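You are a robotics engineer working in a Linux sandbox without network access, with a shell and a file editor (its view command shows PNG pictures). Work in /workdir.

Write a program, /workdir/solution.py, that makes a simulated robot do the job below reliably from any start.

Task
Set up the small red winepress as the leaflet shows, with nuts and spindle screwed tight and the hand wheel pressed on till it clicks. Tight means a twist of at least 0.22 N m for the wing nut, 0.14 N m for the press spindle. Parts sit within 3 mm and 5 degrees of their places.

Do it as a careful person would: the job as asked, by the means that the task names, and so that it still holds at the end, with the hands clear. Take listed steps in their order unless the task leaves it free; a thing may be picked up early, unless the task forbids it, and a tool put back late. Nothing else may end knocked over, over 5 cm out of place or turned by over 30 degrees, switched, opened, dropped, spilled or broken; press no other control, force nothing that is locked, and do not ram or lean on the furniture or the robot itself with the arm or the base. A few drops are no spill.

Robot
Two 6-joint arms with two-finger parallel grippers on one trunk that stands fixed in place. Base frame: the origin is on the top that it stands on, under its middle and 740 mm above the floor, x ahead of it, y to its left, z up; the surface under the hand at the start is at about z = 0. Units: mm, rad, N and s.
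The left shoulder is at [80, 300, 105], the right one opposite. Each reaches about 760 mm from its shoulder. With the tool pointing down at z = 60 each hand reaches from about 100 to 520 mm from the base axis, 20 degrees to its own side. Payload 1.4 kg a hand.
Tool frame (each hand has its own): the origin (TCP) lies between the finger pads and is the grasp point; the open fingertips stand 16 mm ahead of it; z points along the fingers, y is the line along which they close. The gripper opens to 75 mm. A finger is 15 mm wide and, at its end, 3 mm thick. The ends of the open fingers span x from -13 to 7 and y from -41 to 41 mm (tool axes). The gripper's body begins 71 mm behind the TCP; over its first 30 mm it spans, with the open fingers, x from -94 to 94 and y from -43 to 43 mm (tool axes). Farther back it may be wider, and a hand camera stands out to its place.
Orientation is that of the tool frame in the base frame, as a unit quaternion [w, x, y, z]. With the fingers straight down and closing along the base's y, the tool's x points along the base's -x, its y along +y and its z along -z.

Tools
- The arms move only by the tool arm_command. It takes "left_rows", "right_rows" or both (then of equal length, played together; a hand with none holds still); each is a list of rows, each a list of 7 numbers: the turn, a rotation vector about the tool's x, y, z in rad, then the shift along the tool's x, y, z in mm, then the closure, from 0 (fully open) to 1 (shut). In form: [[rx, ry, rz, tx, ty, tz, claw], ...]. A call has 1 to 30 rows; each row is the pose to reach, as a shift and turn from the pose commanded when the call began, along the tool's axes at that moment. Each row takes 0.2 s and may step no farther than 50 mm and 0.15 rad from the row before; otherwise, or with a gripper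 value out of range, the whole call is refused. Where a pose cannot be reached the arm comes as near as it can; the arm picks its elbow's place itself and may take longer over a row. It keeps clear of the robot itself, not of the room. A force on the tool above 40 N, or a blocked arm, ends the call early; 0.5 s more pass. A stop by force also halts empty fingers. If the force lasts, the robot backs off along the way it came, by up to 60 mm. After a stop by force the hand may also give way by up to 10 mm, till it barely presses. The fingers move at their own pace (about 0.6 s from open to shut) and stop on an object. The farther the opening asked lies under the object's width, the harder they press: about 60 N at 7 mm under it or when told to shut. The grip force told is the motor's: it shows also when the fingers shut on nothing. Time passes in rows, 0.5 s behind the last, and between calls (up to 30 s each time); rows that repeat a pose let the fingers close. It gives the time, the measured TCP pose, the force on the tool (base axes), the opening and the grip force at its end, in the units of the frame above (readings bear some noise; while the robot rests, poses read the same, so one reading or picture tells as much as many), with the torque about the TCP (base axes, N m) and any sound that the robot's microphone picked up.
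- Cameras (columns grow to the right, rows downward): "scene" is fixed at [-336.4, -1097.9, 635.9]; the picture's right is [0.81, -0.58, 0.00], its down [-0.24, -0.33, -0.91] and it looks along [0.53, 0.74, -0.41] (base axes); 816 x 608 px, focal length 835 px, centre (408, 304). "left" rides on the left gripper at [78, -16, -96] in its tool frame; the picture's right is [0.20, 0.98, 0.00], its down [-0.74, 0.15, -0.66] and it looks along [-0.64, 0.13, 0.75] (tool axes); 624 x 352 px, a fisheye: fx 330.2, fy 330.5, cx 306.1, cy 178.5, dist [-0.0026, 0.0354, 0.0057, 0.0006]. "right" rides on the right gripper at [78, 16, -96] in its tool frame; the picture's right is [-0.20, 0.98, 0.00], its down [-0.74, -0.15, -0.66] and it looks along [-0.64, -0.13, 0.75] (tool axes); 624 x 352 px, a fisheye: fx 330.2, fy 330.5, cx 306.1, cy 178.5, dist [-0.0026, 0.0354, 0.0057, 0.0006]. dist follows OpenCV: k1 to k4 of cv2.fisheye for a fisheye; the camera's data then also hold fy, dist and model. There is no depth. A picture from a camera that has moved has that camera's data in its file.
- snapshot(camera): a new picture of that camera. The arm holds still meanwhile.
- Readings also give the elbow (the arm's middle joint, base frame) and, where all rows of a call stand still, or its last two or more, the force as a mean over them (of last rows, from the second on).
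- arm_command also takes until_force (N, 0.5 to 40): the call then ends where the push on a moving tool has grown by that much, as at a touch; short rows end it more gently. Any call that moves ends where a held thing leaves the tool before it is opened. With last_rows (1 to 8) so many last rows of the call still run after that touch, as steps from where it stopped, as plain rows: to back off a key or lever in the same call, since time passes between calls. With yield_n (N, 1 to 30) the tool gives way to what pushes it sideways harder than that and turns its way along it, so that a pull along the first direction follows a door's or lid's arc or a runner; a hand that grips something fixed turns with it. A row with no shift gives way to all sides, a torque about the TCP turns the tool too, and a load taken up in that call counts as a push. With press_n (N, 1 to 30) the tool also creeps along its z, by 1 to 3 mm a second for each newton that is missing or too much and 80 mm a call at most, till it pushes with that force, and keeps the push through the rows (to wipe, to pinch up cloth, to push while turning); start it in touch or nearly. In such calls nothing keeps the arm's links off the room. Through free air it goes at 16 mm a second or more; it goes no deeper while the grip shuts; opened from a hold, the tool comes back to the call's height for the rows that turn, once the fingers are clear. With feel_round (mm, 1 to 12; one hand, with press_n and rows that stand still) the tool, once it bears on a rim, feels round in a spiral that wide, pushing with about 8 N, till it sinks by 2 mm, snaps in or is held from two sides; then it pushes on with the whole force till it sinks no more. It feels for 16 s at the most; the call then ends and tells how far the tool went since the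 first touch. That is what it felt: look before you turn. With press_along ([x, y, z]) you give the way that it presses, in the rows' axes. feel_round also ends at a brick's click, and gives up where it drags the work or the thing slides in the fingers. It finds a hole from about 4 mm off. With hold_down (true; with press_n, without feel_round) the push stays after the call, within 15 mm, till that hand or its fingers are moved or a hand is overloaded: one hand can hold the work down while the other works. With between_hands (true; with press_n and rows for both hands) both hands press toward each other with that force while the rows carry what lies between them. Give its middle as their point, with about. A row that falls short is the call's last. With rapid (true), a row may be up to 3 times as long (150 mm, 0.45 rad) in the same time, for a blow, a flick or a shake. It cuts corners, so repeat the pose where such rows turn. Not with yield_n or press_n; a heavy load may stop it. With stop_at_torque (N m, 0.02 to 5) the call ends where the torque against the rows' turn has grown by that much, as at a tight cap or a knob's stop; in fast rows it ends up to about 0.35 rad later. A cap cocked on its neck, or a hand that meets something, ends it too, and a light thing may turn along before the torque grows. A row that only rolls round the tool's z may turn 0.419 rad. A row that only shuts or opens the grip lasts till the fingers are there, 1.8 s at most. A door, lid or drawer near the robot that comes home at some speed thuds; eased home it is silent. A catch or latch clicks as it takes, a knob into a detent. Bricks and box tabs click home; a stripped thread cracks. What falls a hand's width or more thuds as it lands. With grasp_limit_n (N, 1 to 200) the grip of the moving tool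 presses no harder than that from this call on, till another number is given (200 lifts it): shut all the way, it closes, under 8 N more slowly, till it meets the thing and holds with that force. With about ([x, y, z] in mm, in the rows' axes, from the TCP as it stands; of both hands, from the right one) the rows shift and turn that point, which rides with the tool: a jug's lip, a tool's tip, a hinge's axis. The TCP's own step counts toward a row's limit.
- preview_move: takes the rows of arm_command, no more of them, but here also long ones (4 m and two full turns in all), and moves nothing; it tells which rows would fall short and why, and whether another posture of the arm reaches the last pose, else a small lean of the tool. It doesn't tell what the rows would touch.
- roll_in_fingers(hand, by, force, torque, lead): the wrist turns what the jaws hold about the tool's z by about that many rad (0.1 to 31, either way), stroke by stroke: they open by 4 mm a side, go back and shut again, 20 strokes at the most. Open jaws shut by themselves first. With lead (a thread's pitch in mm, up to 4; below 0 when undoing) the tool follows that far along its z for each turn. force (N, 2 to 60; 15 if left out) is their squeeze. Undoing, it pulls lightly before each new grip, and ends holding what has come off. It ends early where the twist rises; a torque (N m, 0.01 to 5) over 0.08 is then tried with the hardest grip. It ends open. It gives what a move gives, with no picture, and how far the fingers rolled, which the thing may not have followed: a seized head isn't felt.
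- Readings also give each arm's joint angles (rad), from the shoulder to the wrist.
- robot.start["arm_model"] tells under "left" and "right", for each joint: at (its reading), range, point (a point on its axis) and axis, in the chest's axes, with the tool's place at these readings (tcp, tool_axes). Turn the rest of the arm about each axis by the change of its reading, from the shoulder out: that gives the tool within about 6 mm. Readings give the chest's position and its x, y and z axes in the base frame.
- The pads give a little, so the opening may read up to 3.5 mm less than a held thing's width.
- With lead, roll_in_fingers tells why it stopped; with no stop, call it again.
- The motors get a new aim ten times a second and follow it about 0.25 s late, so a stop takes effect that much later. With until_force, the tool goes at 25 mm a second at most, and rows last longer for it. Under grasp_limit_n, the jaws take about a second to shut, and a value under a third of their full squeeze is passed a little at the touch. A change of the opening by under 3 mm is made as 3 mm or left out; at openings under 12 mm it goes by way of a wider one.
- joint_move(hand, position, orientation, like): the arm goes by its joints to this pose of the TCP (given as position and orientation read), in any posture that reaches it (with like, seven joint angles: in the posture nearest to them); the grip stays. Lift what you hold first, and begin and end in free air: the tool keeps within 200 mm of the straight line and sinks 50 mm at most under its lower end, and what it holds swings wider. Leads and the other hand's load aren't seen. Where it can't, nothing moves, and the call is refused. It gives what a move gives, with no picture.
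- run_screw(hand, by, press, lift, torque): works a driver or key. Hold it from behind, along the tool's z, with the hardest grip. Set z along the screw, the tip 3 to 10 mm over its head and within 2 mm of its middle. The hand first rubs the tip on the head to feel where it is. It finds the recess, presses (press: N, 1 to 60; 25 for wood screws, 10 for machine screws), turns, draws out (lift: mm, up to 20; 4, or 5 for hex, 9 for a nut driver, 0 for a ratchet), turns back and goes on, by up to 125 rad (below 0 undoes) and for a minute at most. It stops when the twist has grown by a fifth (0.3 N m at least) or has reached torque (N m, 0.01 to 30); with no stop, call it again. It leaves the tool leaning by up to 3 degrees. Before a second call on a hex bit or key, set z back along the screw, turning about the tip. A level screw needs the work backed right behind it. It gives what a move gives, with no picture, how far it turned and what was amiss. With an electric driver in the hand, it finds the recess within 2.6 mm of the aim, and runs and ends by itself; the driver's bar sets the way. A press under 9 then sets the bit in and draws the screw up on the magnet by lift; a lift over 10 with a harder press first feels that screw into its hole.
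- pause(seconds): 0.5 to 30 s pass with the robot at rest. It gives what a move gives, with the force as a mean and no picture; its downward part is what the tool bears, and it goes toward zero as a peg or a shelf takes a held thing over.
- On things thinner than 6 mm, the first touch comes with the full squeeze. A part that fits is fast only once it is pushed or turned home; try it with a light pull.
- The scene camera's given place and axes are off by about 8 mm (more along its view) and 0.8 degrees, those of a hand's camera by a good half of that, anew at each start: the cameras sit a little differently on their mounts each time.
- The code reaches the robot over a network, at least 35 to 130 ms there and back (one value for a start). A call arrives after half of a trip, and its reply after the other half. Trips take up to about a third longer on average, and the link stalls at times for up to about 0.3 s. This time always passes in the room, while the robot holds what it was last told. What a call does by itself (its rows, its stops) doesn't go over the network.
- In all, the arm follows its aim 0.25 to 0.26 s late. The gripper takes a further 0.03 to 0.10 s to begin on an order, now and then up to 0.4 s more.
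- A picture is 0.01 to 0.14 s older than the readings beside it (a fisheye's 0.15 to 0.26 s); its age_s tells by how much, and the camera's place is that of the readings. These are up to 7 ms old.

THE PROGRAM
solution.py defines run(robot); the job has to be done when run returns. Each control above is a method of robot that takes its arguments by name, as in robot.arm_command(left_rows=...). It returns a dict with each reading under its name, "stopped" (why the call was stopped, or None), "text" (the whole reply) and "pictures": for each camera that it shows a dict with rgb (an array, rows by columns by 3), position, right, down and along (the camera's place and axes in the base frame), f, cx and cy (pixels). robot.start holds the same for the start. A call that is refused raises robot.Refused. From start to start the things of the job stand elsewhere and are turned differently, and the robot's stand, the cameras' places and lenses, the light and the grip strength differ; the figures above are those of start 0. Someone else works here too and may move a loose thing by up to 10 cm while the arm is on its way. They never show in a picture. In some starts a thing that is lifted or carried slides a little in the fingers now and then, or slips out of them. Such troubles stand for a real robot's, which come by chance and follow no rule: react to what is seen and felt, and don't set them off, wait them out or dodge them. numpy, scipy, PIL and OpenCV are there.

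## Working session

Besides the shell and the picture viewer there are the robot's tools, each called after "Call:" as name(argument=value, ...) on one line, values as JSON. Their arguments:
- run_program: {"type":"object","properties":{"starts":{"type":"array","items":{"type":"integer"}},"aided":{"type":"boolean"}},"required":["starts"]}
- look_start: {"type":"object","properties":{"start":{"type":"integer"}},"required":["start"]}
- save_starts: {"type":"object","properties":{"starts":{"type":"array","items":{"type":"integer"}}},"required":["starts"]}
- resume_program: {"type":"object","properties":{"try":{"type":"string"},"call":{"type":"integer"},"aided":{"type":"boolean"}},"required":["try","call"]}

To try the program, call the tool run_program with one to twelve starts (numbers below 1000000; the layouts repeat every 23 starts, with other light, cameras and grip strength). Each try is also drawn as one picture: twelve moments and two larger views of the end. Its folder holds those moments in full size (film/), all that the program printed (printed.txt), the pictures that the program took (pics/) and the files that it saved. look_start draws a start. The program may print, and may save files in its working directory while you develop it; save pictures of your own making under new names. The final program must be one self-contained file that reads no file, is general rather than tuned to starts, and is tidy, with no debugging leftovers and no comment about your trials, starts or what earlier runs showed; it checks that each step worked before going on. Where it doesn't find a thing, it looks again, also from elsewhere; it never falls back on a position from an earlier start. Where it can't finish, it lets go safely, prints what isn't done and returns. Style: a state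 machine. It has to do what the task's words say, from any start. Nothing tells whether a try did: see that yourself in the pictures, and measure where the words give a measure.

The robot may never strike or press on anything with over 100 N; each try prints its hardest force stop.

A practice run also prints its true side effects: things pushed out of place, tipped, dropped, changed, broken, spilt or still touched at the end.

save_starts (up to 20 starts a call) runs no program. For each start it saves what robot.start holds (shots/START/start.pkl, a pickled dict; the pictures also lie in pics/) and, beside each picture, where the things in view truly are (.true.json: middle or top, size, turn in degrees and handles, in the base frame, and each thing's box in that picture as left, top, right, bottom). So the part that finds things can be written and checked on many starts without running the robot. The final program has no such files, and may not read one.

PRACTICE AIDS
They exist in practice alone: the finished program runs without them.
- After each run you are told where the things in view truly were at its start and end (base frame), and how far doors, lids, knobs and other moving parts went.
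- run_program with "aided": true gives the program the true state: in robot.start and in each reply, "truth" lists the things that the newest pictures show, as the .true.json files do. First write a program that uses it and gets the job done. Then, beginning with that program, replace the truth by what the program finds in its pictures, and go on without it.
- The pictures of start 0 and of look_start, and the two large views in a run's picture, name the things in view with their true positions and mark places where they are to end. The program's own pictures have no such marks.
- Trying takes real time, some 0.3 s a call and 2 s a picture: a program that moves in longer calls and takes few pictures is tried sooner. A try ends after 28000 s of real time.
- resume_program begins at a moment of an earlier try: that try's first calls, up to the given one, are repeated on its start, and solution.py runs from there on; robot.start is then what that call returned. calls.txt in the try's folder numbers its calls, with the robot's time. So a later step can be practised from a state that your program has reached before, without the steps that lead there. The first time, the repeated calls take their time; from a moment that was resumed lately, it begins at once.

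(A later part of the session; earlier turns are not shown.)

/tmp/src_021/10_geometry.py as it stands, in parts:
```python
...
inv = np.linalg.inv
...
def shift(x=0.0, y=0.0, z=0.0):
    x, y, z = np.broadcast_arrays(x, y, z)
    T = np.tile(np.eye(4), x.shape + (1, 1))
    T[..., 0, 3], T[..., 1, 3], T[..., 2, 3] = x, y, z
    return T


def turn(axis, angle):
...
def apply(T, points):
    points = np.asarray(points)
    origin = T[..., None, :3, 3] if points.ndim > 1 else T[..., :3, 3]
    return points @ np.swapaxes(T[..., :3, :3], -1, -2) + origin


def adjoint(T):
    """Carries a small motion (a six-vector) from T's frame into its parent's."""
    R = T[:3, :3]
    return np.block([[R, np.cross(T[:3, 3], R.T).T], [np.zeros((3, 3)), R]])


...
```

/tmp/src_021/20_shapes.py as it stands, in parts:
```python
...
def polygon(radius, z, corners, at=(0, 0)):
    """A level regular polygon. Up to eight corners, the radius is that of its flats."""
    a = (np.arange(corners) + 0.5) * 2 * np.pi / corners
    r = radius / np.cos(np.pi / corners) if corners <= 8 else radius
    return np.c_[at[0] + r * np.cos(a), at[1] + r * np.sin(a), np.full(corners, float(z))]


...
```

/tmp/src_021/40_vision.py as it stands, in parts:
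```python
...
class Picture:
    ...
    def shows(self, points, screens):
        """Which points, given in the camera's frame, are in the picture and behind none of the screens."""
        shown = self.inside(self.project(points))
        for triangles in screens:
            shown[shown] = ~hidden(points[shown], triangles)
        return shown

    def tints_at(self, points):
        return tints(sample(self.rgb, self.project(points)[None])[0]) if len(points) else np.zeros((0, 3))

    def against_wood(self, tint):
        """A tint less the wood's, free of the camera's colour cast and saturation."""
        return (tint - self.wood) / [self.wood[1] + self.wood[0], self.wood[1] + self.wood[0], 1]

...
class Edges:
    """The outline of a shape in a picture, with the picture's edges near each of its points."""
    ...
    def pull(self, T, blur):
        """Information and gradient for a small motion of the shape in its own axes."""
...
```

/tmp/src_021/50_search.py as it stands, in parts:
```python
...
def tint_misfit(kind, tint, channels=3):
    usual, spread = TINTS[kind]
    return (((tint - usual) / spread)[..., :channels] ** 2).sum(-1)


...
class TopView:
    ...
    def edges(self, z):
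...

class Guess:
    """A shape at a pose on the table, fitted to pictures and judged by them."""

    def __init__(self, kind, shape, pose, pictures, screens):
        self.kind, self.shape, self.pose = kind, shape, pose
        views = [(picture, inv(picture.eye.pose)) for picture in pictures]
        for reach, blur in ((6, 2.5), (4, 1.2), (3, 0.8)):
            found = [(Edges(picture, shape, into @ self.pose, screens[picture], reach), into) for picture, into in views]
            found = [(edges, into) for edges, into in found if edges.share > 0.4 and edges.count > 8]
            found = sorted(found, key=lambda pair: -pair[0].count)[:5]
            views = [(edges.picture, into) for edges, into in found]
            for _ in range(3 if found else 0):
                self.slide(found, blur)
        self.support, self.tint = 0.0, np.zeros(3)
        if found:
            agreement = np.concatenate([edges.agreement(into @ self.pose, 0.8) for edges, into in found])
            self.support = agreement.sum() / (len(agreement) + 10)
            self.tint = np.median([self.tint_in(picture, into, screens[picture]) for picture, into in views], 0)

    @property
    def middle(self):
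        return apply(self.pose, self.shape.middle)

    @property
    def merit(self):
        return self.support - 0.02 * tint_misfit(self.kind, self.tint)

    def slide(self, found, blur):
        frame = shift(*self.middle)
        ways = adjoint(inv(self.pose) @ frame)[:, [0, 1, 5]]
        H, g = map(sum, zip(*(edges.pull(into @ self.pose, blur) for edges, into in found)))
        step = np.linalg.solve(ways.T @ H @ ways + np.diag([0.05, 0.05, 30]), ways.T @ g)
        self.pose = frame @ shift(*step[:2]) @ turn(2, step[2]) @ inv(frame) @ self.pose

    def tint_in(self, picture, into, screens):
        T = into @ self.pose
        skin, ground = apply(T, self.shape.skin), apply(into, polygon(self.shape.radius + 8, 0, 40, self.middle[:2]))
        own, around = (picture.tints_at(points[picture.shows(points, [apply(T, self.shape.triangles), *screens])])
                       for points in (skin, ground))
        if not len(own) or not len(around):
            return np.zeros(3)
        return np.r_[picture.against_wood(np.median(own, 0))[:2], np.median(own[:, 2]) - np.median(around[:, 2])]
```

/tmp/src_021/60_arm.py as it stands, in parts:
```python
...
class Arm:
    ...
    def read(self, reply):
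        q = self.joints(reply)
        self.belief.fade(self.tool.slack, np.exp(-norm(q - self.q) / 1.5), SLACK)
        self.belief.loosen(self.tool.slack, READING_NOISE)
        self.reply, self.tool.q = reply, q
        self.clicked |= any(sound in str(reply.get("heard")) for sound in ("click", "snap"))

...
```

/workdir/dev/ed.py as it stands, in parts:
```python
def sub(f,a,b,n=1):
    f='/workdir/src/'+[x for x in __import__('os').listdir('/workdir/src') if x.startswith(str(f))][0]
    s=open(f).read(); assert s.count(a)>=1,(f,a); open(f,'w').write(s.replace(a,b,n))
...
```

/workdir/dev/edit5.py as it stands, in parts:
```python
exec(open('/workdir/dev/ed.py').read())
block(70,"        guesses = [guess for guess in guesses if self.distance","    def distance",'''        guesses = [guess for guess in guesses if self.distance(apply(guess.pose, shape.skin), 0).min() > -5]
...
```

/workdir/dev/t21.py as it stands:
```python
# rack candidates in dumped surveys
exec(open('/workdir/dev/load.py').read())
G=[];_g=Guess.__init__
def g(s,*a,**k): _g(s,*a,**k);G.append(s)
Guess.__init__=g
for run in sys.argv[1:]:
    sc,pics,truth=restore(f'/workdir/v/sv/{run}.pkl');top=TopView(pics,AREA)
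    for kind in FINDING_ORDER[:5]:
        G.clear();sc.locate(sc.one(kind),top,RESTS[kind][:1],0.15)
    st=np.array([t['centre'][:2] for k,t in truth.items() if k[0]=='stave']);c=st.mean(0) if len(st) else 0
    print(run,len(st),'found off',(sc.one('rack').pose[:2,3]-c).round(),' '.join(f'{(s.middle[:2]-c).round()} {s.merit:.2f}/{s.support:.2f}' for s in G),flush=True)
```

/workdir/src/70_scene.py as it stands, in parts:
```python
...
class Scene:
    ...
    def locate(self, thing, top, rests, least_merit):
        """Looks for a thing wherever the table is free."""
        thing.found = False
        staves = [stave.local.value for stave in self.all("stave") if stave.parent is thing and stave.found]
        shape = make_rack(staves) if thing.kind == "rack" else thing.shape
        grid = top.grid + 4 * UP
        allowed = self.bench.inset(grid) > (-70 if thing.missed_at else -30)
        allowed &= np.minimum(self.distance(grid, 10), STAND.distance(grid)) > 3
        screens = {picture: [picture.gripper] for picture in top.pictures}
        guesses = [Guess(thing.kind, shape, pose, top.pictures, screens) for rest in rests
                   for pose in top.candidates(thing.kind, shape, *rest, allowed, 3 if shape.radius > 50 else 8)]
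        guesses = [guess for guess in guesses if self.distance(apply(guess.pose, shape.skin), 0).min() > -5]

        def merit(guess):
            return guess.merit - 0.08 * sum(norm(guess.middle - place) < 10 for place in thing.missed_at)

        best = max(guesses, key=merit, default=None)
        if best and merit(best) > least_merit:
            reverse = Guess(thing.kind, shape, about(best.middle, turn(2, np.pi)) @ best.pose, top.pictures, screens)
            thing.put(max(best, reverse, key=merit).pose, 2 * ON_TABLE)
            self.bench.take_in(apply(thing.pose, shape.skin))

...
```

```bash
cd /workdir; export OMP_NUM_THREADS=1 OPENBLAS_NUM_THREADS=1; cat dev/ed.py; python3 - <<'E'
exec(open('/workdir/dev/ed.py').read())
s=open('src/50_search.py').read()
i=s.index('class Guess:')
s=s[:i]+'''class Guess:
    """A shape at a pose on the table, fitted to the pictures that show it best and judged by all that show it."""

    def __init__(self, kind, shape, pose, pictures):
        self.kind, self.shape, self.pose = kind, shape, pose
        self.into = {picture: inv(picture.eye.pose) for picture in pictures}
        best = pictures = [edges.picture for edges in self.outlines(pictures, 1)]
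        for reach, blur in ((6, 2.5), (4, 1.2), (3, 0.8)):
            found = [edges for edges in self.outlines(best, reach) if edges.share > 0.4]
            found = sorted(found, key=lambda edges: -edges.count)[:5]
            best = [edges.picture for edges in found]
            for _ in range(3 if found else 0):
                self.slide(found, blur)
        found, self.support, self.tint = self.outlines(pictures, 3), 0.0, np.zeros(3)
        if best and found:
            blur = 0.7 + shape.radius / 220
            agreement = np.concatenate([edges.agreement(self.seen_in(edges.picture), blur) for edges in found])
            self.support = agreement.sum() / (len(agreement) + 10)
            self.tint = np.median([self.tint_in(picture) for picture in best], 0)

    @property
    def middle(self):
        return apply(self.pose, self.shape.middle)

    @property
    def merit(self):
        return self.support - 0.02 * tint_misfit(self.kind, self.tint)

    def seen_in(self, picture):
        return self.into[picture] @ self.pose

    def outlines(self, pictures, reach):
        found = (Edges(picture, self.shape, self.seen_in(picture), [picture.gripper], reach) for picture in pictures)
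        return [edges for edges in found if edges.count > 8]

    def slide(self, found, blur):
        frame = shift(*self.middle)
        ways = adjoint(inv(self.pose) @ frame)[:, [0, 1, 5]]
        H, g = map(sum, zip(*(edges.pull(self.seen_in(edges.picture), blur) for edges in found)))
        step = np.linalg.solve(ways.T @ H @ ways + np.diag([0.05, 0.05, 30]), ways.T @ g)
        self.pose = frame @ shift(*step[:2]) @ turn(2, step[2]) @ inv(frame) @ self.pose

    def tint_in(self, picture):
        T, ring = self.seen_in(picture), polygon(self.shape.radius + 8, 0, 40, self.middle[:2])
        own, around = (picture.tints_at(points[picture.shows(points, [apply(T, self.shape.triangles), picture.gripper])])
                       for points in (apply(T, self.shape.skin), apply(self.into[picture], ring)))
        if not len(own) or not len(around):
            return np.zeros(3)
        return np.r_[picture.against_wood(np.median(own, 0))[:2], np.median(own[:, 2]) - np.median(around[:, 2])]
'''
open('src/50_search.py','w').write(s)
sub(70,'''        screens = {picture: [picture.gripper] for picture in top.pictures}
''','')
sub(70,'pose, top.pictures, screens) for rest','pose, top.pictures) for rest')
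sub(70,'@ best.pose, top.pictures, screens)','@ best.pose, top.pictures)')
E
(timeout 560 python3 dev/t21.py 021_start16 021_start5 021_start2 021_start4 021_start8 021_start10 021_start12 021_start15 021_start17 019_start6 &  timeout 560 python3 dev/t21.py 019_start11 018_start0 018_start1 018_start13 019_start14 018_start21 018_start3 018_start7 018_start9 018_start5; wait) | cut -c1-130; head -c 1500 runs/021_start4/calls.txt; ls runs/021_start4/pics | head -5; cat runs/021_start4/pics/$(ls runs/021_start4/pics | grep json | sed -n 20p) | head -c 900
```

```text
def sub(f,a,b,n=1):
    f='/workdir/src/'+[x for x in __import__('os').listdir('/workdir/src') if x.startswith(str(f))][0]
    s=open(f).read(); assert s.count(a)>=1,(f,a); open(f,'w').write(s.replace(a,b,n))
def block(f,start,end,new):
    f='/workdir/src/'+[x for x in __import__('os').listdir('/workdir/src') if x.startswith(str(f))][0]
    s=open(f).read(); i=s.index(start); j=s.index(end,i+1) if end else len(s); open(f,'w').write(s[:i]+new+s[j:])
021_start16 8 found off [-5.  3.] [-5.  3.] 0.61/0.61 [-23.  44.] 0.46/0.46 [ 13. -36.] 0.39/0.39 [-5.  3.] 0.61/0.62
019_start11 8 found off [-3. -3.] [-3. -3.] 0.62/0.62 [-2. 41.] 0.43/0.44 [ -4. -46.] 0.38/0.40 [-3. -3.] 0.62/0.62
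021_start5 8 found off [ 2. -0.] [ 2. -0.] 0.53/0.55 [ 29. -33.] 0.31/0.32 [-25.  35.] 0.41/0.42 [ 2. -0.] 0.53/0.55
018_start0 8 found off [-7.  4.] [-7.  4.] 0.52/0.52 [  2. -37.] 0.35/0.36 [-17.  46.] 0.35/0.37 [-7.  4.] 0.51/0.51
021_start2 8 found off [ 2. -1.] [ 2. -1.] 0.56/0.57 [  0. -44.] 0.39/0.41 [ 4. 42.] 0.44/0.46 [ 2. -1.] 0.57/0.57
018_start1 8 found off [-7. -1.] [-7. -1.] 0.67/0.67 [-22. -41.] 0.47/0.51 [ 8. 40.] 0.45/0.49 [-7. -1.] 0.66/0.67
021_start4 8 found off [ 3. -2.] [ 3. -2.] 0.53/0.53 [  5. -45.] 0.34/0.36 [ 1. 42.] 0.31/0.35 [ 3. -2.] 0.50/0.53
018_start13 8 found off [-7.  4.] [-7.  4.] 0.53/0.53 [ -9. -39.] 0.37/0.39 [-5. 47.] 0.37/0.39 [-7.  4.] 0.54/0.54
021_start8 8 found off [0. 3.] [0. 3.] 0.52/0.53 [-2. 46.] 0.31/0.35 [  3. -40.] 0.35/0.36 [0. 3.] 0.53/0.53
019_start14 8 found off [-4.  4.] [-4.  4.] 0.64/0.64 [-19. -36.] 0.43/0.45 [11. 44.] 0.48/0.50 [-4.  4.] 0.64/0.64
021_start10 8 found off [-3.  1.] [-3.  1.] 0.45/0.47 [-23. -38.] 0.26/0.27 [ 32. -18.] 0.08/0.12 [-3.  1.] 0.46/0.47
018_start21 8 found off [-12.   3.] [-12.   3.] 0.55/0.56 [-13. -41.] 0.33/0.35 [-10.  46.] 0.35/0.37 [-12.   3.] 0.54/0.55
021_start12 8 found off [-13.  10.] [-13.  10.] 0.58/0.58 [-21.  54.] 0.40/0.40 [ -6. -32.] 0.38/0.39 [-13.  10.] 0.59/0.59
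018_start3 8 found off [-11.  -0.] [-11.  -0.] 0.44/0.46 [  7. -36.] 0.33/0.33 [-24. -43.] 0.16/0.17 [-11.  -0.] 0.45/0.46
021_start15 8 found off [ 9. -2.] [ 9. -2.] 0.58/0.59 [ 9. 41.] 0.41/0.43 [  9. -45.] 0.37/0.40 [ 9. -2.] 0.58/0.59
018_start7 8 found off [4. 5.] [4. 5.] 0.51/0.52 [ 3. 18.] 0.29/0.31 [  9. -37.] 0.32/0.34 [4. 5.] 0.51/0.51
021_start17 8 found off [-2. -4.] [-2. -4.] 0.55/0.55 [ 22. -38.] 0.36/0.37 [ 47. -74.] 0.24/0.25 [-2. -4.] 0.55/0.55
018_start9 8 found off [-12.   9.] [-12.   9.] 0.49/0.50 [  7. -30.] 0.31/0.33 [ 26. -69.] 0.16/0.21 [-12.   9.] 0.50/0.51
019_start6 8 found off [1. 2.] [1. 2.] 0.51/0.52 [ 2. 47.] 0.42/0.42 [ 3. 59.] 0.26/0.28 [1. 2.] 0.51/0.52
018_start5 8 found off [2. 1.] [2. 1.] 0.46/0.50 [ 29. -33.] 0.30/0.31 [30. 23.] 0.13/0.14 [2. 1.] 0.46/0.50
1 0.9 s joint_move
2 5.0 s arm_command
3 5.8 s joint_move
4 9.9 s arm_command
5 13.8 s arm_command
6 17.4 s arm_command
7 17.6 s snapshot
8 20.1 s arm_command
9 20.2 s snapshot
10 23.0 s arm_command
11 23.1 s snapshot
12 26.8 s arm_command
13 27.0 s snapshot
14 29.5 s arm_command
15 29.6 s snapshot
16 34.9 s arm_command
17 35.1 s snapshot
18 41.2 s arm_command
19 41.4 s snapshot
20 44.2 s arm_command
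21 44.4 s snapshot
22 47.1 s arm_command
23 47.2 s snapshot
24 51.2 s arm_command
25 55.0 s arm_command
26 58.9 s arm_command
27 62.6 s arm_command
28 62.8 s snapshot
29 65.3 s arm_command
30 65.4 s snapshot
31 68.1 s arm_command
32 68.2 s snapshot
33 71.9 s arm_command
34 72.1 s snapshot
35 74.6 s arm_command
36 74.7 s snapshot
37 80.0 s arm_command
38 80.2 s snapshot
39 86.3 s arm_command
40 86.4 s snapshot
41 89.3 s arm_command
42 89.5 s snapshot
43 92.2 s arm_command
44 92.3 s snapshot
45 96.2 s arm_command
46 100.1 s arm_command
47 101.5 s arm_command
48 105.5 s arm_command
49 106.2 s snapshot
50 110.5 s arm_command
51 111.0 s snapshot
52 114.1 s arm_command
53 115.5 s arm_command
54 118.0 s arm_command
55 120.4 s arm_command
56 120.8 s snapshot
57 125.5 s arm_command
58 126.0 s snapshot
59 130.0 s arm_command
60 132.8 s arm_command
61 133.2 s snapshot
62 138.4 s arm_command
63 141.1 s arm_command
64 142.5 s arm_command
65 144.5 s arm_command
66 146.4 s arm_command
67 146.9 s snapshot
68 152.4 s arm_command
69 155.2 s arm_command
70 156.5 s arm_command
71 158.1 s arm_command000_left.json
000_left.png
000_right.json
000_right.png
000_scene.json
{"position": [277.0, -493.7, 407.1], "right": [-0.9364, 0.2186, -0.2745], "down": [0.2626, 0.9554, -0.1348], "along": [0.2328, -0.1983, -0.9521], "f": 330.2, "cx": 306.1, "cy": 178.5, "fy": 330.5, "dist": [-0.0026, 0.0354, 0.0057, 0.0006], "model": "fisheye", "age_s": 0.212}
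```

```bash
cd /workdir; awk -F'[][]' '$2>=775 && $2<=900' runs/021_start10/dev.txt | grep -v "head pan" | cut -c1-190
```

```text
[777]  examine nut sup 1.02 moved (0.0 0.0 0.1 | -0.0 0.0 0.3) tool (0.3 0.1 0.4 | -0.1 0.0 0.0)
[779]   stroke 19 grip 0 at 90 open 37.0 twist 0.01 ([353.0, -20.0, 193.0], -108.0, 0)
[780]    turn rows 19 got 91 twist 0.07 open 37.0 z 181.9 F [-3.9  2.3 -0.4] drift [-0.17  1.66 -0.44]
[785]   stroke 20 grip 1 at 90 open 2.8 twist -0.04 ([353.0, -20.0, 192.0], 161.0, 0)
[786]    turn rows 19 got 90 twist 0.05 open 2.8 z 181.5 F [-2.3 -0.3 -0.4] drift [ 0.43  0.79 -0.67]
[791]   stroke 21 grip 0 at 90 open 37.0 twist -0.01 ([353.0, -20.0, 192.0], 70.0, 0)
[792]    turn rows 19 got 90 twist -0.01 open 37.0 z 181.2 F [-1.9  0.6 -0.6] drift [0.28 1.08 0.06]
[796]  examine nut sup 0.98 moved (-0.0 0.0 -0.0 | 0.0 -0.0 -1.7) tool (-0.2 -0.1 0.2 | 0.1 0.0 -0.1)
[798]   stroke 22 grip 1 at 91 open 3.0 twist 0.08 ([353.0, -20.0, 192.0], -17.0, 0)
[799]    turn rows 20 got 90 twist 0.02 open 3.0 z 180.9 F [-2.1  0.5 -0.9] drift [ 0.69  1.28 -0.07]
[804]   stroke 23 grip 0 at 89 open 37.0 twist -0.02 ([353.0, -20.0, 191.0], -108.0, 0)
[805]    turn rows 19 got 89 twist 0.02 open 37.0 z 180.6 F [-1.   0.6  0.5] drift [ 1.03  0.78 -0.66]
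[810]   stroke 24 grip 1 at 90 open 3.0 twist 0.03 ([353.0, -20.0, 191.0], 162.0, 0)
[811] PRINT STOPPED 811 arm_command stopped in row 12 (left hand): the torque grew by the amount asked; the commanded pose is now the measured one
[811]    reply {'stopped in row 12 (left hand)': 'the torque grew by the amount asked; the commanded pose is now the measured one'}
[811] TIGHTEN nut t 2071 real 3561 cpu 234
[812]    turn rows 2 got 54 twist 0.28 open 3.2 z 180.4 F [-2.  -0.8  0.6] drift [0.94 0.63 0.58]
[813]    turn rows 2 got 58 twist 0.32 open 3.2 z 180.4 F [-2.2 -1.  -0.2] drift [0.41 0.61 0.26]
[814]    turn rows 2 got 62 twist 0.37 open 3.5 z 180.4 F [-2.8 -1.1  0.8] drift [ 0.38  0.85 -0.21]
[819]  examine nut sup 0.93 moved (-0.0 0.1 0.1 | 0.0 0.0 2.9) tool (-0.3 -0.7 -0.3 | 0.1 -0.0 -0.1)
[819] ADVANCE nut t 2081 real 3579 cpu 235
[819] CHOOSE nut t 2081 real 3579 cpu 235
[819]  plan spindle right cost 2.2 w 29 pitch -50 spot False seat (0.0 0.0 -3.3 | 0.0 0.0 0.0)
[819] FETCH spindle t 2081 real 3580 cpu 235
[823]  examine spindle sup 0.91 moved (0.0 0.0 -0.2 | -0.0 -0.2 -0.0) tool (-1.3 -0.9 -0.7 | 0.1 -0.3 -0.0)
[825]  examine spindle sup 0.82 moved (0.1 0.0 -0.1 | -0.0 -0.1 -0.0) tool (-0.0 0.1 0.1 | -0.0 -0.0 -0.0)
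[833]  examine spindle sup 1.03 moved (0.1 -1.0 0.3 | 0.2 -0.2 -0.1) tool (0.0 -0.0 -0.0 | -0.0 0.0 -0.0)
[833]   took True right open 29.0 w 29 pitch -50 grip 52.2
[833] INSERT spindle t 2116 real 3603 cpu 236
[836]  examine spindle sup 1.25 moved (0.2 0.1 0.5 | 0.0 -0.1 -0.1) tool (-0.8 0.3 0.3 | -0.1 -0.0 -0.0)
[838]  examine spindle sup 1.25 moved (0.1 0.0 0.4 | 0.1 0.0 -0.0) tool (0.1 -0.0 -0.1 | -0.0 0.1 -0.0)
[842]   lined (-1.3 0.5 20.5 | 0.1 0.2 0.1) want (0.0 0.0 20.8 | 0.0 0.0 0.0) F [ 0.2  0.1 -2.1]
[843]   guided (1.0 0.6 16.0 | 0.5 -0.3 -3.6) want (0.0 0.0 12.3 | 0.0 0.0 -4.0) F [ 0.2 -0.1  0.8] open 29.0
[843]   try_seat False [0. 0.]
[847]  examine spindle sup 1.27 moved (0.1 0.0 -0.1 | 0.1 -0.0 0.1) tool (-1.3 -0.9 -0.6 | 0.1 -0.1 -0.3)
[851]   lined (-1.2 -2.1 16.0 | -1.2 -0.3 0.4) want (-0.6 0.5 20.8 | 0.0 0.0 0.0) F [-0.3 -0.2 -4.1]
[852]   guided (0.5 -0.4 15.5 | 0.2 -0.5 -3.4) want (-0.6 0.5 12.3 | 0.0 0.0 -4.0) F [-1.3 -1.1  0.7] open 29.0
[853]   guided (0.9 0.3 16.1 | 0.4 -0.4 -14.1) want (0.5 -0.4 11.3 | 0.0 0.0 -15.0) F [-0.9 -0.5 -1. ] open 29.0
[853]   try_seat False [-0.59  0.54]
[857]  examine spindle sup 1.24 moved (0.0 0.0 0.1 | 0.1 0.0 0.2) tool (-0.7 0.0 0.3 | -0.1 -0.0 -0.1)
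[861]   lined (1.2 0.2 23.4 | 0.5 -0.1 -0.1) want (0.1 -1.1 20.8 | 0.0 0.0 0.0) F [-0.2 -0.5 -1.4]
[862]   guided (0.2 -0.1 15.6 | 0.5 -0.2 -3.6) want (0.1 -1.1 12.3 | 0.0 0.0 -4.0) F [0.3 0.5 1.2] open 29.0
[863]   guided (1.4 0.4 16.1 | 0.6 -0.4 -14.3) want (0.2 -0.1 11.3 | 0.0 0.0 -15.0) F [-0.1 -0.4  0. ] open 29.0
[863]   try_seat False [ 0.1  -1.13]
[867]  examine spindle sup 1.21 moved (0.0 0.1 -0.1 | 0.1 0.0 0.4) tool (-0.6 -0.9 -0.7 | 0.2 0.0 -0.2)
[871]   lined (-0.5 -0.9 17.4 | -0.8 -0.0 0.3) want (0.8 1.1 20.8 | 0.0 0.0 0.0) F [-1.6 -1.1 -3.9]
[872]   guided (0.4 -0.1 16.4 | 0.4 0.2 -3.7) want (0.8 1.1 12.3 | 0.0 0.0 -4.0) F [-2.   0.3  0.3] open 28.8
[872]   try_seat False [0.84 1.1 ]
[876]  examine spindle sup 1.23 moved (0.1 0.0 0.0 | 0.0 -0.0 0.4) tool (-0.7 0.1 0.2 | -0.1 -0.0 -0.2)
[880]   lined (0.1 1.1 22.4 | 0.6 0.1 -0.4) want (-1.6 -0.3 20.8 | 0.0 0.0 0.0) F [ 0.1 -0.8 -1.1]
[881]   guided (0.9 -0.7 16.0 | 0.4 -0.3 -4.0) want (-1.6 -0.3 12.3 | 0.0 0.0 -4.0) F [0.  0.2 1.1] open 28.8
[881]   try_seat False [-1.58 -0.28]
[885]  examine spindle sup 1.24 moved (-0.1 0.4 0.0 | 0.4 0.1 2.8) tool (-0.0 -0.2 -0.2 | 0.1 0.0 0.1)
[889]   lined (-0.6 -1.3 17.2 | -0.6 0.1 0.3) want (1.5 -1.0 20.8 | 0.0 0.0 0.0) F [ 1.9 -0.1 -4.7]
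[890]   guided (0.6 -0.1 16.9 | 0.5 -0.2 -3.3) want (1.5 -1.0 12.3 | 0.0 0.0 -4.0) F [1.6 1.6 0.4] open 28.8
[890]   try_seat False [ 1.51 -0.96]
[894]  examine spindle sup 1.25 moved (0.1 0.2 -0.1 | 0.2 -0.1 1.1) tool (-0.9 -0.4 0.1 | 0.0 -0.1 -0.2)
[898]   lined (-0.7 -1.5 16.8 | -1.2 0.2 0.4) want (-0.5 1.9 20.8 | 0.0 0.0 0.0) F [-0.5  0.6 -3.5]
[899]   guided (0.3 -0.1 16.4 | 0.0 -0.1 -3.5) want (-0.5 1.9 12.3 | 0.0 0.0 -4.0) F [-1.5 -0.7 -2.2] open 28.5
[899]   try_seat False [-0.51  1.89]
```

```bash
cd /workdir; for r in runs/018_start{0,1,13,21,3,7,9} runs/021_start{2,4,8,12,15,16,17}; do echo "== $r"; awk '/INSERT spindle/{f=1} /CHECK spindle/{f=0} f&&/guided|try_seat|lined/' $r/dev.txt | cut -c1-150 | head -8;  grep -A2 "CHECK spindle" $r/dev.txt | grep -E "sits|examine" | cut -c1-150 | head -2; done
```

```text
== runs/018_start0
[959]   guided (-1.0 -1.7 1.8 | -0.3 0.6 -0.1) want (0.0 0.0 -1.0 | 0.0 0.0 0.0) F [-0.6 -0.9 -0.8] open 12.5
[988]   lined (-0.1 2.1 20.3 | 0.1 -0.1 -0.2) want (0.0 0.0 20.8 | 0.0 0.0 0.0) F [-0.3 -0.1 -2.3]
[989]   guided (-0.2 0.5 13.4 | -0.2 0.3 -3.4) want (0.0 0.0 12.3 | 0.0 0.0 -4.0) F [ 0.7 -1.4  0.2] open 28.8
[990]   guided (-0.4 1.2 14.2 | 0.0 0.0 -14.0) want (-0.2 0.5 11.3 | 0.0 0.0 -15.0) F [-0.5  0.3 -0.3] open 28.8
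[990]   try_seat True [0. 0.]
[994]  examine spindle sup 0.84 moved (2.1 0.4 -0.7 | -0.2 -0.4 0.2) tool (-0.7 0.4 -0.7 | -0.1 -0.1 0.0)
[994]   sits (-0.0 -0.0 14.2 | 0.0 -0.0 -13.7) None
== runs/018_start1
[867]   lined (-0.3 -0.1 21.8 | -0.3 0.4 0.1) want (0.0 0.0 20.8 | 0.0 0.0 0.0) F [ 0.3 -0.1 -1.9]
[868]   guided (-0.2 0.6 14.5 | 0.0 -0.7 -4.6) want (0.0 0.0 12.3 | 0.0 0.0 -4.0) F [-0.9 -0.8  0.8] open 28.8
[869]   guided (0.6 -0.3 14.7 | -0.5 -0.5 -15.0) want (-0.2 0.6 11.3 | 0.0 0.0 -15.0) F [ 0.  -1.2  1.5] open 28.8
[869]   try_seat True [0. 0.]
[873]  examine spindle sup 1.18 moved (-0.9 3.1 -1.2 | 3.3 0.9 1.4) tool (-1.8 1.1 -0.1 | -0.2 -0.3 -0.0)
[873]   sits (0.0 -0.0 14.1 | -0.0 -0.0 -13.6) None
== runs/018_start13
[794]   lined (1.2 -0.3 17.7 | -0.4 -0.3 -0.0) want (0.0 0.0 20.8 | 0.0 0.0 0.0) F [ 0.9  0.6 -0.9]
[795]   guided (-0.2 -1.4 16.4 | 0.0 0.4 -3.6) want (0.0 0.0 12.3 | 0.0 0.0 -4.0) F [1.  1.2 0.7] open 29.1
[795]   try_seat False [0. 0.]
[803]   lined (0.1 -0.4 16.4 | -0.3 -0.6 0.3) want (-0.6 0.5 20.8 | 0.0 0.0 0.0) F [ 0.4  0.9 -3.3]
[804]   guided (-1.0 -1.4 13.9 | 0.1 -0.0 -3.3) want (-0.6 0.5 12.3 | 0.0 0.0 -4.0) F [ 0.3  1.9 -0.8] open 29.1
[805]   guided (-1.4 -1.2 13.3 | 0.6 0.5 -14.3) want (-1.0 -1.4 11.3 | 0.0 0.0 -15.0) F [ 0.4 -1.  -0.4] open 29.1
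[805]   try_seat True [-0.59  0.54]
[809]  examine spindle sup 1.16 moved (-0.2 2.4 -0.2 | 2.7 -0.6 -2.0) tool (-1.3 -0.6 0.1 | 0.1 -0.2 0.0)
[809]   sits (0.0 -0.0 14.5 | 0.0 -0.0 -16.3) None
== runs/018_start21
[908]   lined (0.2 -0.6 20.3 | -0.2 -0.1 0.2) want (0.0 0.0 20.8 | 0.0 0.0 0.0) F [ 0.2 -0.2 -0.9]
[909]   guided (-1.9 0.9 15.1 | 0.3 0.7 -3.8) want (0.0 0.0 12.3 | 0.0 0.0 -4.0) F [ 0.8 -0.5 -0.6] open 28.9
[910]   guided (-1.6 1.0 15.3 | 0.4 0.5 -15.0) want (-1.9 0.9 11.3 | 0.0 0.0 -15.0) F [-0.1 -1.1  0.9] open 28.9
[910]   try_seat True [0. 0.]
[914]  examine spindle sup 1.03 moved (-0.0 1.4 -0.6 | 0.9 -0.1 -1.0) tool (-0.6 0.3 -0.3 | -0.1 -0.1 0.0)
[914]   sits (0.0 0.0 14.7 | 0.0 0.0 -16.2) None
== runs/018_start3
[819]   lined (-0.6 0.3 21.3 | -0.1 -0.2 0.1) want (0.0 0.0 20.8 | 0.0 0.0 0.0) F [-0.4 -0.5 -1.3]
[820]   guided (1.0 -0.8 15.0 | -0.4 -0.6 -4.1) want (0.0 0.0 12.3 | 0.0 0.0 -4.0) F [-0.4 -0.4 -0.3] open 28.9
[821]   guided (0.4 -1.5 15.1 | -0.3 -0.3 -14.9) want (1.0 -0.8 11.3 | 0.0 0.0 -15.0) F [-1.  -1.7  1.6] open 28.9
[821]   try_seat True [0. 0.]
[825]  examine spindle sup 1.15 moved (0.9 2.7 -0.4 | 1.5 -0.7 -1.7) tool (-0.7 0.1 -0.3 | -0.0 -0.1 0.0)
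[825]   sits (0.0 0.0 16.0 | 0.0 0.0 -16.6) None
== runs/018_start7
[874]   lined (0.1 0.2 20.6 | 0.3 0.3 -0.0) want (0.0 0.0 20.8 | 0.0 0.0 0.0) F [-0.3 -0.5  0. ]
[875]   guided (-0.4 -0.7 13.8 | 0.1 -0.0 -3.7) want (0.0 0.0 12.3 | 0.0 0.0 -4.0) F [-2.7  0.   1.2] open 28.9
[876]   guided (-0.2 -0.3 14.4 | 0.4 0.1 -14.8) want (-0.4 -0.7 11.3 | 0.0 0.0 -15.0) F [-3.2 -2.2  0.8] open 28.9
[876]   try_seat True [0. 0.]
[880]  examine spindle sup 1.30 moved (-0.2 1.6 0.1 | 1.7 0.2 -2.6) tool (-0.3 0.2 0.1 | -0.1 -0.1 0.1)
[880]   sits (0.0 -0.0 15.2 | -0.0 0.0 -17.3) None
== runs/018_start9
[1014]   lined (0.2 -0.1 20.8 | 0.0 -0.1 -0.2) want (0.0 0.0 20.8 | 0.0 0.0 0.0) F [ 0.9  0.2 -1. ]
[1015]   guided (0.8 0.1 14.7 | -0.3 -0.6 -3.5) want (0.0 0.0 12.3 | 0.0 0.0 -4.0) F [0.1 0.8 1. ] open 28.9
[1016]   guided (0.6 -0.2 14.8 | -0.5 -0.4 -14.4) want (0.8 0.1 11.3 | 0.0 0.0 -15.0) F [ 1.  -0.2 -0.1] open 28.6
[1016]   try_seat True [0. 0.]
[1020]  examine spindle sup 0.90 moved (0.2 1.2 -0.1 | 2.1 -0.8 4.9) tool (-0.3 -0.0 -0.1 | 0.0 -0.0 0.0)
[1020]   sits (-0.0 0.0 15.1 | 0.0 0.0 -9.4) None
== runs/021_start2
[953]   lined (-0.8 0.1 20.6 | -0.2 0.2 0.1) want (0.0 0.0 20.8 | 0.0 0.0 0.0) F [ 1.6  1.  -0.4]
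[954]   guided (-1.6 -0.9 14.7 | 0.2 0.2 -3.3) want (0.0 0.0 12.3 | 0.0 0.0 -4.0) F [0.1 0.7 0. ] open 28.8
[955]   guided (-1.0 0.1 15.3 | 0.2 0.1 -14.5) want (-1.6 -0.9 11.3 | 0.0 0.0 -15.0) F [-0.6 -2.5 -0.5] open 28.8
[955]   try_seat True [0. 0.]
[959]  examine spindle sup 1.02 moved (-0.9 0.6 -0.3 | -0.1 -0.3 -0.5) tool (-0.6 0.6 -0.4 | -0.1 -0.1 0.0)
[959]   sits (0.0 0.0 14.7 | -0.0 0.0 -15.0) None
== runs/021_start4
[1049]   lined (0.2 0.5 21.6 | 0.1 -0.1 -0.1) want (0.0 0.0 20.8 | 0.0 0.0 0.0) F [-0.3  0.7 -0.4]
[1050]   guided (1.0 -1.6 14.1 | -0.6 -0.1 -3.9) want (0.0 0.0 12.3 | 0.0 0.0 -4.0) F [ 0.9 -1.6 -0.5] open 28.9
[1051]   guided (0.5 -2.2 15.4 | -0.9 -0.3 -14.4) want (1.0 -1.6 11.3 | 0.0 0.0 -15.0) F [-0.2  0.3  1. ] open 28.9
[1051]   try_seat True [0. 0.]
[1055]  examine spindle sup 0.80 moved (-0.1 2.4 -0.2 | 0.6 -0.3 -0.8) tool (-0.4 0.5 -0.1 | -0.1 -0.1 0.0)
[1055]   sits (-0.0 -0.0 14.6 | 0.0 -0.0 -15.3) None
== runs/021_start8
[890]   lined (-0.4 0.1 19.9 | -0.1 -0.0 -0.1) want (0.0 0.0 20.8 | 0.0 0.0 0.0) F [-0.9 -0.1 -0.8]
[891]   guided (0.7 -1.0 14.5 | -0.3 -0.2 -3.8) want (0.0 0.0 12.3 | 0.0 0.0 -4.0) F [ 0.6  0.1 -0.2] open 28.9
[892]   guided (-0.2 -1.3 14.4 | -0.5 -0.0 -14.9) want (0.7 -1.0 11.3 | 0.0 0.0 -15.0) F [-1.1 -1.   1.3] open 28.9
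[892]   try_seat True [0. 0.]
[896]  examine spindle sup 0.95 moved (0.2 2.1 -0.4 | 2.2 0.2 -0.3) tool (-1.0 0.2 -0.2 | -0.1 -0.1 0.1)
[896]   sits (0.0 -0.0 15.0 | -0.0 -0.0 -15.3) None
== runs/021_start12
[849]   lined (0.6 0.3 20.4 | 0.2 -0.1 0.2) want (0.0 0.0 20.8 | 0.0 0.0 0.0) F [-0.4  0.2 -2.7]
[850]   guided (-1.0 2.0 14.7 | 0.4 0.4 -3.7) want (0.0 0.0 12.3 | 0.0 0.0 -4.0) F [ 1.9 -0.2  0.3] open 28.9
[851]   guided (-0.5 2.9 14.8 | 0.6 0.2 -14.3) want (-1.0 2.0 11.3 | 0.0 0.0 -15.0) F [0.9 0.3 0.5] open 28.9
[851]   try_seat True [0. 0.]
[855]  examine spindle sup 1.01 moved (-0.3 0.3 -0.2 | 0.1 -0.4 -0.6) tool (-0.5 0.5 -0.2 | -0.1 -0.1 0.0)
[855]   sits (0.0 0.0 14.6 | 0.0 -0.0 -14.9) None
== runs/021_start15
[969]   guided (1.6 1.4 1.8 | 0.1 0.1 -0.3) want (0.0 0.0 -1.0 | 0.0 0.0 0.0) F [-0.4 -0.2 -1.7] open 12.5
[1057]   lined (0.6 0.0 17.7 | 0.1 0.4 0.4) want (0.0 0.0 20.8 | 0.0 0.0 0.0) F [ 2.4  2.5 -1.3]
[1058]   guided (1.6 0.1 16.5 | -0.5 -0.2 -2.9) want (0.0 0.0 12.3 | 0.0 0.0 -4.0) F [2.1 3.3 0.2] open 29.0
[1058]   try_seat False [0. 0.]
[1066]   lined (0.4 1.9 15.8 | 0.5 0.5 0.4) want (-0.6 0.5 20.8 | 0.0 0.0 0.0) F [ 1.8  3.2 -3.5]
[1067]   guided (0.6 1.0 13.8 | 0.0 -0.1 -3.2) want (-0.6 0.5 12.3 | 0.0 0.0 -4.0) F [ 2.1  2.7 -1.5] open 29.0
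[1068]   guided (0.5 0.6 14.5 | -0.1 -0.2 -14.2) want (0.6 1.0 11.3 | 0.0 0.0 -15.0) F [ 0.8  0.8 -1.2] open 29.0
[1068]   try_seat True [-0.59  0.54]
[1072]  examine spindle sup 1.08 moved (0.0 1.1 0.1 | 1.7 -1.0 -0.6) tool (-0.1 0.8 -0.4 | -0.1 -0.0 0.0)
[1072]   sits (0.0 0.0 14.7 | -0.0 -0.0 -14.7) None
== runs/021_start16
[1619]   lined (-0.4 0.1 20.2 | 0.1 -0.1 -0.2) want (0.0 0.0 20.8 | 0.0 0.0 0.0) F [ 0.1  0.1 -1.3]
[1620]   guided (1.2 -1.1 14.1 | -0.4 -0.4 -4.0) want (0.0 0.0 12.3 | 0.0 0.0 -4.0) F [ 2.2  0.2 -0.7] open 28.8
[1621]   guided (0.2 -2.1 13.6 | -0.4 -0.1 -15.1) want (1.2 -1.1 11.3 | 0.0 0.0 -15.0) F [0.9 0.1 0. ] open 28.8
[1621]   try_seat True [0. 0.]
[1625]  examine spindle sup 0.76 moved (0.9 2.1 -0.7 | 0.9 -0.7 -1.0) tool (-0.6 0.4 -0.4 | -0.1 -0.1 0.0)
[1625]   sits (0.0 0.0 13.7 | -0.0 -0.0 -16.2) None
== runs/021_start17
[829]   lined (0.2 -0.7 22.5 | -0.1 -0.3 0.1) want (0.0 0.0 20.8 | 0.0 0.0 0.0) F [-0.1  0.7 -0.9]
[830]   guided (0.5 0.3 13.8 | 0.2 -0.3 -3.9) want (0.0 0.0 12.3 | 0.0 0.0 -4.0) F [0.7 1.2 0.6] open 29.0
[831]   guided (-0.3 0.1 14.1 | -0.1 -0.1 -15.0) want (0.5 0.3 11.3 | 0.0 0.0 -15.0) F [-0.1 -0.1  0.3] open 29.0
[831]   try_seat True [0. 0.]
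[835]  examine spindle sup 1.40 moved (0.0 0.6 0.3 | -0.5 0.0 -1.0) tool (-0.4 -0.0 0.0 | -0.0 -0.0 -0.1)
[835]   sits (0.0 -0.0 14.4 | 0.0 0.0 -15.9) None
```

```bash
cd /workdir; awk -F'[][]' '$2>=900' runs/021_start10/dev.txt | grep -v "head pan" | grep -E "PRINT|guided" | cut -c1-150 | awk 'NR%2==0 || /PRINT/' | head -70
```

```text
[913] PRINT INSERT: the right arm is held back
[931]   guided (0.7 -1.5 17.6 | 0.2 -0.7 -3.0) want (-0.6 0.5 12.3 | 0.0 0.0 -4.0) F [-3.8  1.8  1.9] open 25.5
[949]   guided (0.9 -0.6 17.7 | 0.1 -0.3 -3.2) want (0.8 1.1 12.3 | 0.0 0.0 -4.0) F [-1.8  1.5  3.4] open 25.3
[967]   guided (1.8 -1.0 16.9 | 0.1 -0.6 -3.0) want (1.5 -1.0 12.3 | 0.0 0.0 -4.0) F [ 0.2  0.8 -0.1] open 25.1
[985]   guided (1.8 -0.4 16.7 | 0.4 -1.0 -3.5) want (-1.0 -1.9 12.3 | 0.0 0.0 -4.0) F [ 1.2  0.3 -0.1] open 25.1
[1003]   guided (-1.0 2.8 21.1 | 1.5 -0.1 -3.8) want (-2.2 0.9 12.3 | 0.0 0.0 -4.0) F [-0.2  0.   1.8] open 25.1
[1006] PRINT INSERT: the spindle doesn't go into its seat
[1007] PRINT SET_DOWN: there is no place to lay the spindle down
[1024]   guided (0.4 -0.1 17.2 | 0.3 -0.5 -3.5) want (-0.6 0.5 12.3 | 0.0 0.0 -4.0) F [-1.7  0.9  2. ] open 25.1
[1042]   guided (0.7 -0.2 17.0 | 0.2 -0.4 -3.0) want (0.8 1.1 12.3 | 0.0 0.0 -4.0) F [0.1 1.8 0.5] open 25.1
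[1060]   guided (-0.3 -0.7 17.2 | 0.5 -0.5 -3.0) want (1.5 -1.0 12.3 | 0.0 0.0 -4.0) F [ 2.6  1.4 -3.7] open 25.1
[1078]   guided (1.0 -0.0 17.4 | 0.7 -0.6 -3.6) want (-1.0 -1.9 12.3 | 0.0 0.0 -4.0) F [ 2.7  0.  -4.9] open 25.1
[1096]   guided (-3.4 9.8 34.5 | 4.5 3.2 -5.4) want (-2.2 0.9 12.3 | 0.0 0.0 -4.0) F [-0.3 -0.3 -1.5] open 25.1
[1099] PRINT INSERT: the right arm is held back
[1099] PRINT SET_DOWN: there is no place to lay the spindle down
[1117]   guided (1.4 0.5 16.7 | 0.5 -1.0 -3.2) want (-0.6 0.5 12.3 | 0.0 0.0 -4.0) F [-0.6  0.1  1.4] open 25.1
[1135]   guided (0.8 -0.2 17.4 | 0.2 -0.6 -3.1) want (0.8 1.1 12.3 | 0.0 0.0 -4.0) F [-1.6  0.3  0.3] open 25.1
[1153]   guided (0.2 0.3 17.2 | 0.6 -0.5 -3.0) want (1.5 -1.0 12.3 | 0.0 0.0 -4.0) F [0.5 1.  0.9] open 25.1
[1171]   guided (0.2 -0.2 17.1 | 0.5 -0.8 -3.2) want (-1.0 -1.9 12.3 | 0.0 0.0 -4.0) F [ 0.2  0.3 -0.4] open 25.1
[1189]   guided (-2.3 3.3 20.8 | 1.8 0.9 -4.2) want (-2.2 0.9 12.3 | 0.0 0.0 -4.0) F [0.3 0.4 1.6] open 25.1
[1192] PRINT INSERT: the spindle doesn't go into its seat
[1193] PRINT SET_DOWN: there is no place to lay the spindle down
[1209]   guided (0.8 -0.0 17.2 | 0.3 -0.7 -3.2) want (-0.6 0.5 12.3 | 0.0 0.0 -4.0) F [0.1 0.6 0.7] open 25.1
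[1227]   guided (0.6 -0.1 16.3 | 0.3 -0.6 -2.9) want (0.8 1.1 12.3 | 0.0 0.0 -4.0) F [-0.8  0.5 -0.5] open 25.1
[1245]   guided (0.1 -0.3 17.4 | 0.5 -0.1 -3.2) want (1.5 -1.0 12.3 | 0.0 0.0 -4.0) F [ 3.2  2.6 -1.4] open 25.3
[1263]   guided (-1.3 1.9 28.7 | 3.1 2.2 -5.0) want (-1.0 -1.9 12.3 | 0.0 0.0 -4.0) F [ 0.3  0.3 -0.7] open 25.1
[1266] PRINT INSERT: the right arm is held back
[1266] PRINT SET_DOWN: there is no place to lay the spindle down
[1284]   guided (0.7 0.1 17.2 | 0.4 -0.5 -3.5) want (-0.6 0.5 12.3 | 0.0 0.0 -4.0) F [-0.9  0.   1.3] open 25.1
[1302]   guided (1.3 -0.1 17.1 | 0.4 -0.6 -3.0) want (0.8 1.1 12.3 | 0.0 0.0 -4.0) F [-1.1  1.   1.1] open 25.1
[1320]   guided (0.2 -0.3 17.2 | 0.5 -0.3 -3.2) want (1.5 -1.0 12.3 | 0.0 0.0 -4.0) F [ 1.3 -0.1  0.4] open 25.3
[1338]   guided (-0.2 -0.4 17.4 | 0.8 -0.5 -3.5) want (-1.0 -1.9 12.3 | 0.0 0.0 -4.0) F [ 1.7 -0.3 -1.7] open 25.3
[1356]   guided (0.9 -0.3 17.6 | 0.4 -0.9 -3.6) want (-2.2 0.9 12.3 | 0.0 0.0 -4.0) F [ 0.1  0.9 -0.5] open 25.1
[1359] PRINT INSERT: the spindle doesn't go into its seat
[1361] PRINT STOPPED 1361 arm_command stopped in row 8 (right hand): the held thing left the tool; the commanded pose is now the measured one
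[1361] PRINT FINISH: the right arm stopped short: stopped in row 8 (right hand): the held thing left the tool; the commanded pose is now the measured 
[1366] PRINT left ['spindle', 'wheel']
[1366] PRINT calls 1366 t 3813 real 6974 cpu 302
```

```bash
cd /workdir; for k in nut ring wheel hoop yoke; do echo "== $k"; for r in runs/018_start{0,1,13,21,3,7,9} runs/021_start{2,4,8,10,12,15,16,17}; do awk -v k="$k" '$2=="INSERT"&&$3==k{f=1} ($2=="CHECK"||$2=="RECOVER"){if(f)printf " | "; f=0} f&&/guided/{printf "%s ", $5} f&&/try_seat/{printf "%s ", substr($3,1,1)}' $r/dev.txt; done | fold -w 220; echo; done
```

```text
== nut
8.5 8.3 T  | 11.2 F 6.7 7.4 T  | 8.3 8.6 T  | 8.2 7.8 T  | 6.7 5.9 T  | 5.9 5.5 T  | 7.0 7.2 T  | 7.2 7.1 T  | 8.4 8.5 T  | 5.8 6.6 T  | 7.3 6.8 T  | 7.7 7.4 T  | 8.4 8.8 T  | 11.2 F 6.9 6.9 T  | 6.4 7.5 T  | 11.3 F 7.2 
8.3 T  | 7.3 7.1 T  | 5.0 5.5 T  | 7.2 7.3 T  | 6.6 6.6 T  | 7.9 8.1 T  | 6.9 7.1 T  | 7.7 7.8 T  | 7.2 7.7 T  |  |  | 6.9 6.6 T  | 6.4 5.0 T  | 11.4 F 7.5 6.6 T  | 7.2 7.4 T  | 6.9 7.1 T  | 5.5 6.0 T  | 
== ring
-0.5 T  | 0.6 T  | 0.3 T  | -0.0 T  | -0.4 T  | -0.9 T  | -1.0 T  | -0.7 T  | -0.4 T  | -1.0 T  | 0.1 T  | -0.8 T  | -0.5 T  | 0.7 T  | 0.1 T  | 
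== wheel
3.0 1.3 T  | 4.9 0.0 T  | 4.4 0.1 T  | 3.4 1.2 T  | 3.0 0.7 T  |  | 2.9 1.5 T  | 4.3 1.5 T  | 4.6 1.5 T  | 4.7 1.0 T  | 3.3 0.3 T  | 5.3 1.5 T  |  | 4.2 1.2 T  | 4.7 1.3 T  | 4.2 1.3 T  | 
== hoop
10.5 11.0 F 7.3 6.4 T  | 5.6 6.7 T  | 4.8 5.2 T  | 6.3 7.7 T  | 8.4 7.4 T  | 9.1 8.7 T  |  | 5.4 4.4 T  | 7.4 8.0 T  | 7.7 9.0 T  | 7.9 7.8 T  |  | 7.4 9.0 T  | 7.5 6.2 T  | 7.7 7.9 T  | 8.3 8.0 T  | 8.2 8.9 T  | 
== yoke
14.0 -0.1 T  | 18.4 0.5 T  | 18.3 -0.4 T  | 11.3 1.4 T  | 16.2 0.5 T  |  | 15.2 -1.0 T  | 15.5 0.5 T  | 17.7 0.6 T  | 16.4 0.3 T  | 16.0 0.2 T  | 13.7 -0.4 T  | 14.0 -0.9 T  | 25.0 F 22.1 14.8 F 26.2 F 25.2 F 27.0 F 27.8
 F 25.8 F 26.1 F 26.7 F 27.3 F  | 16.7 0.4 T  | 15.5 -0.1 T  | 
```

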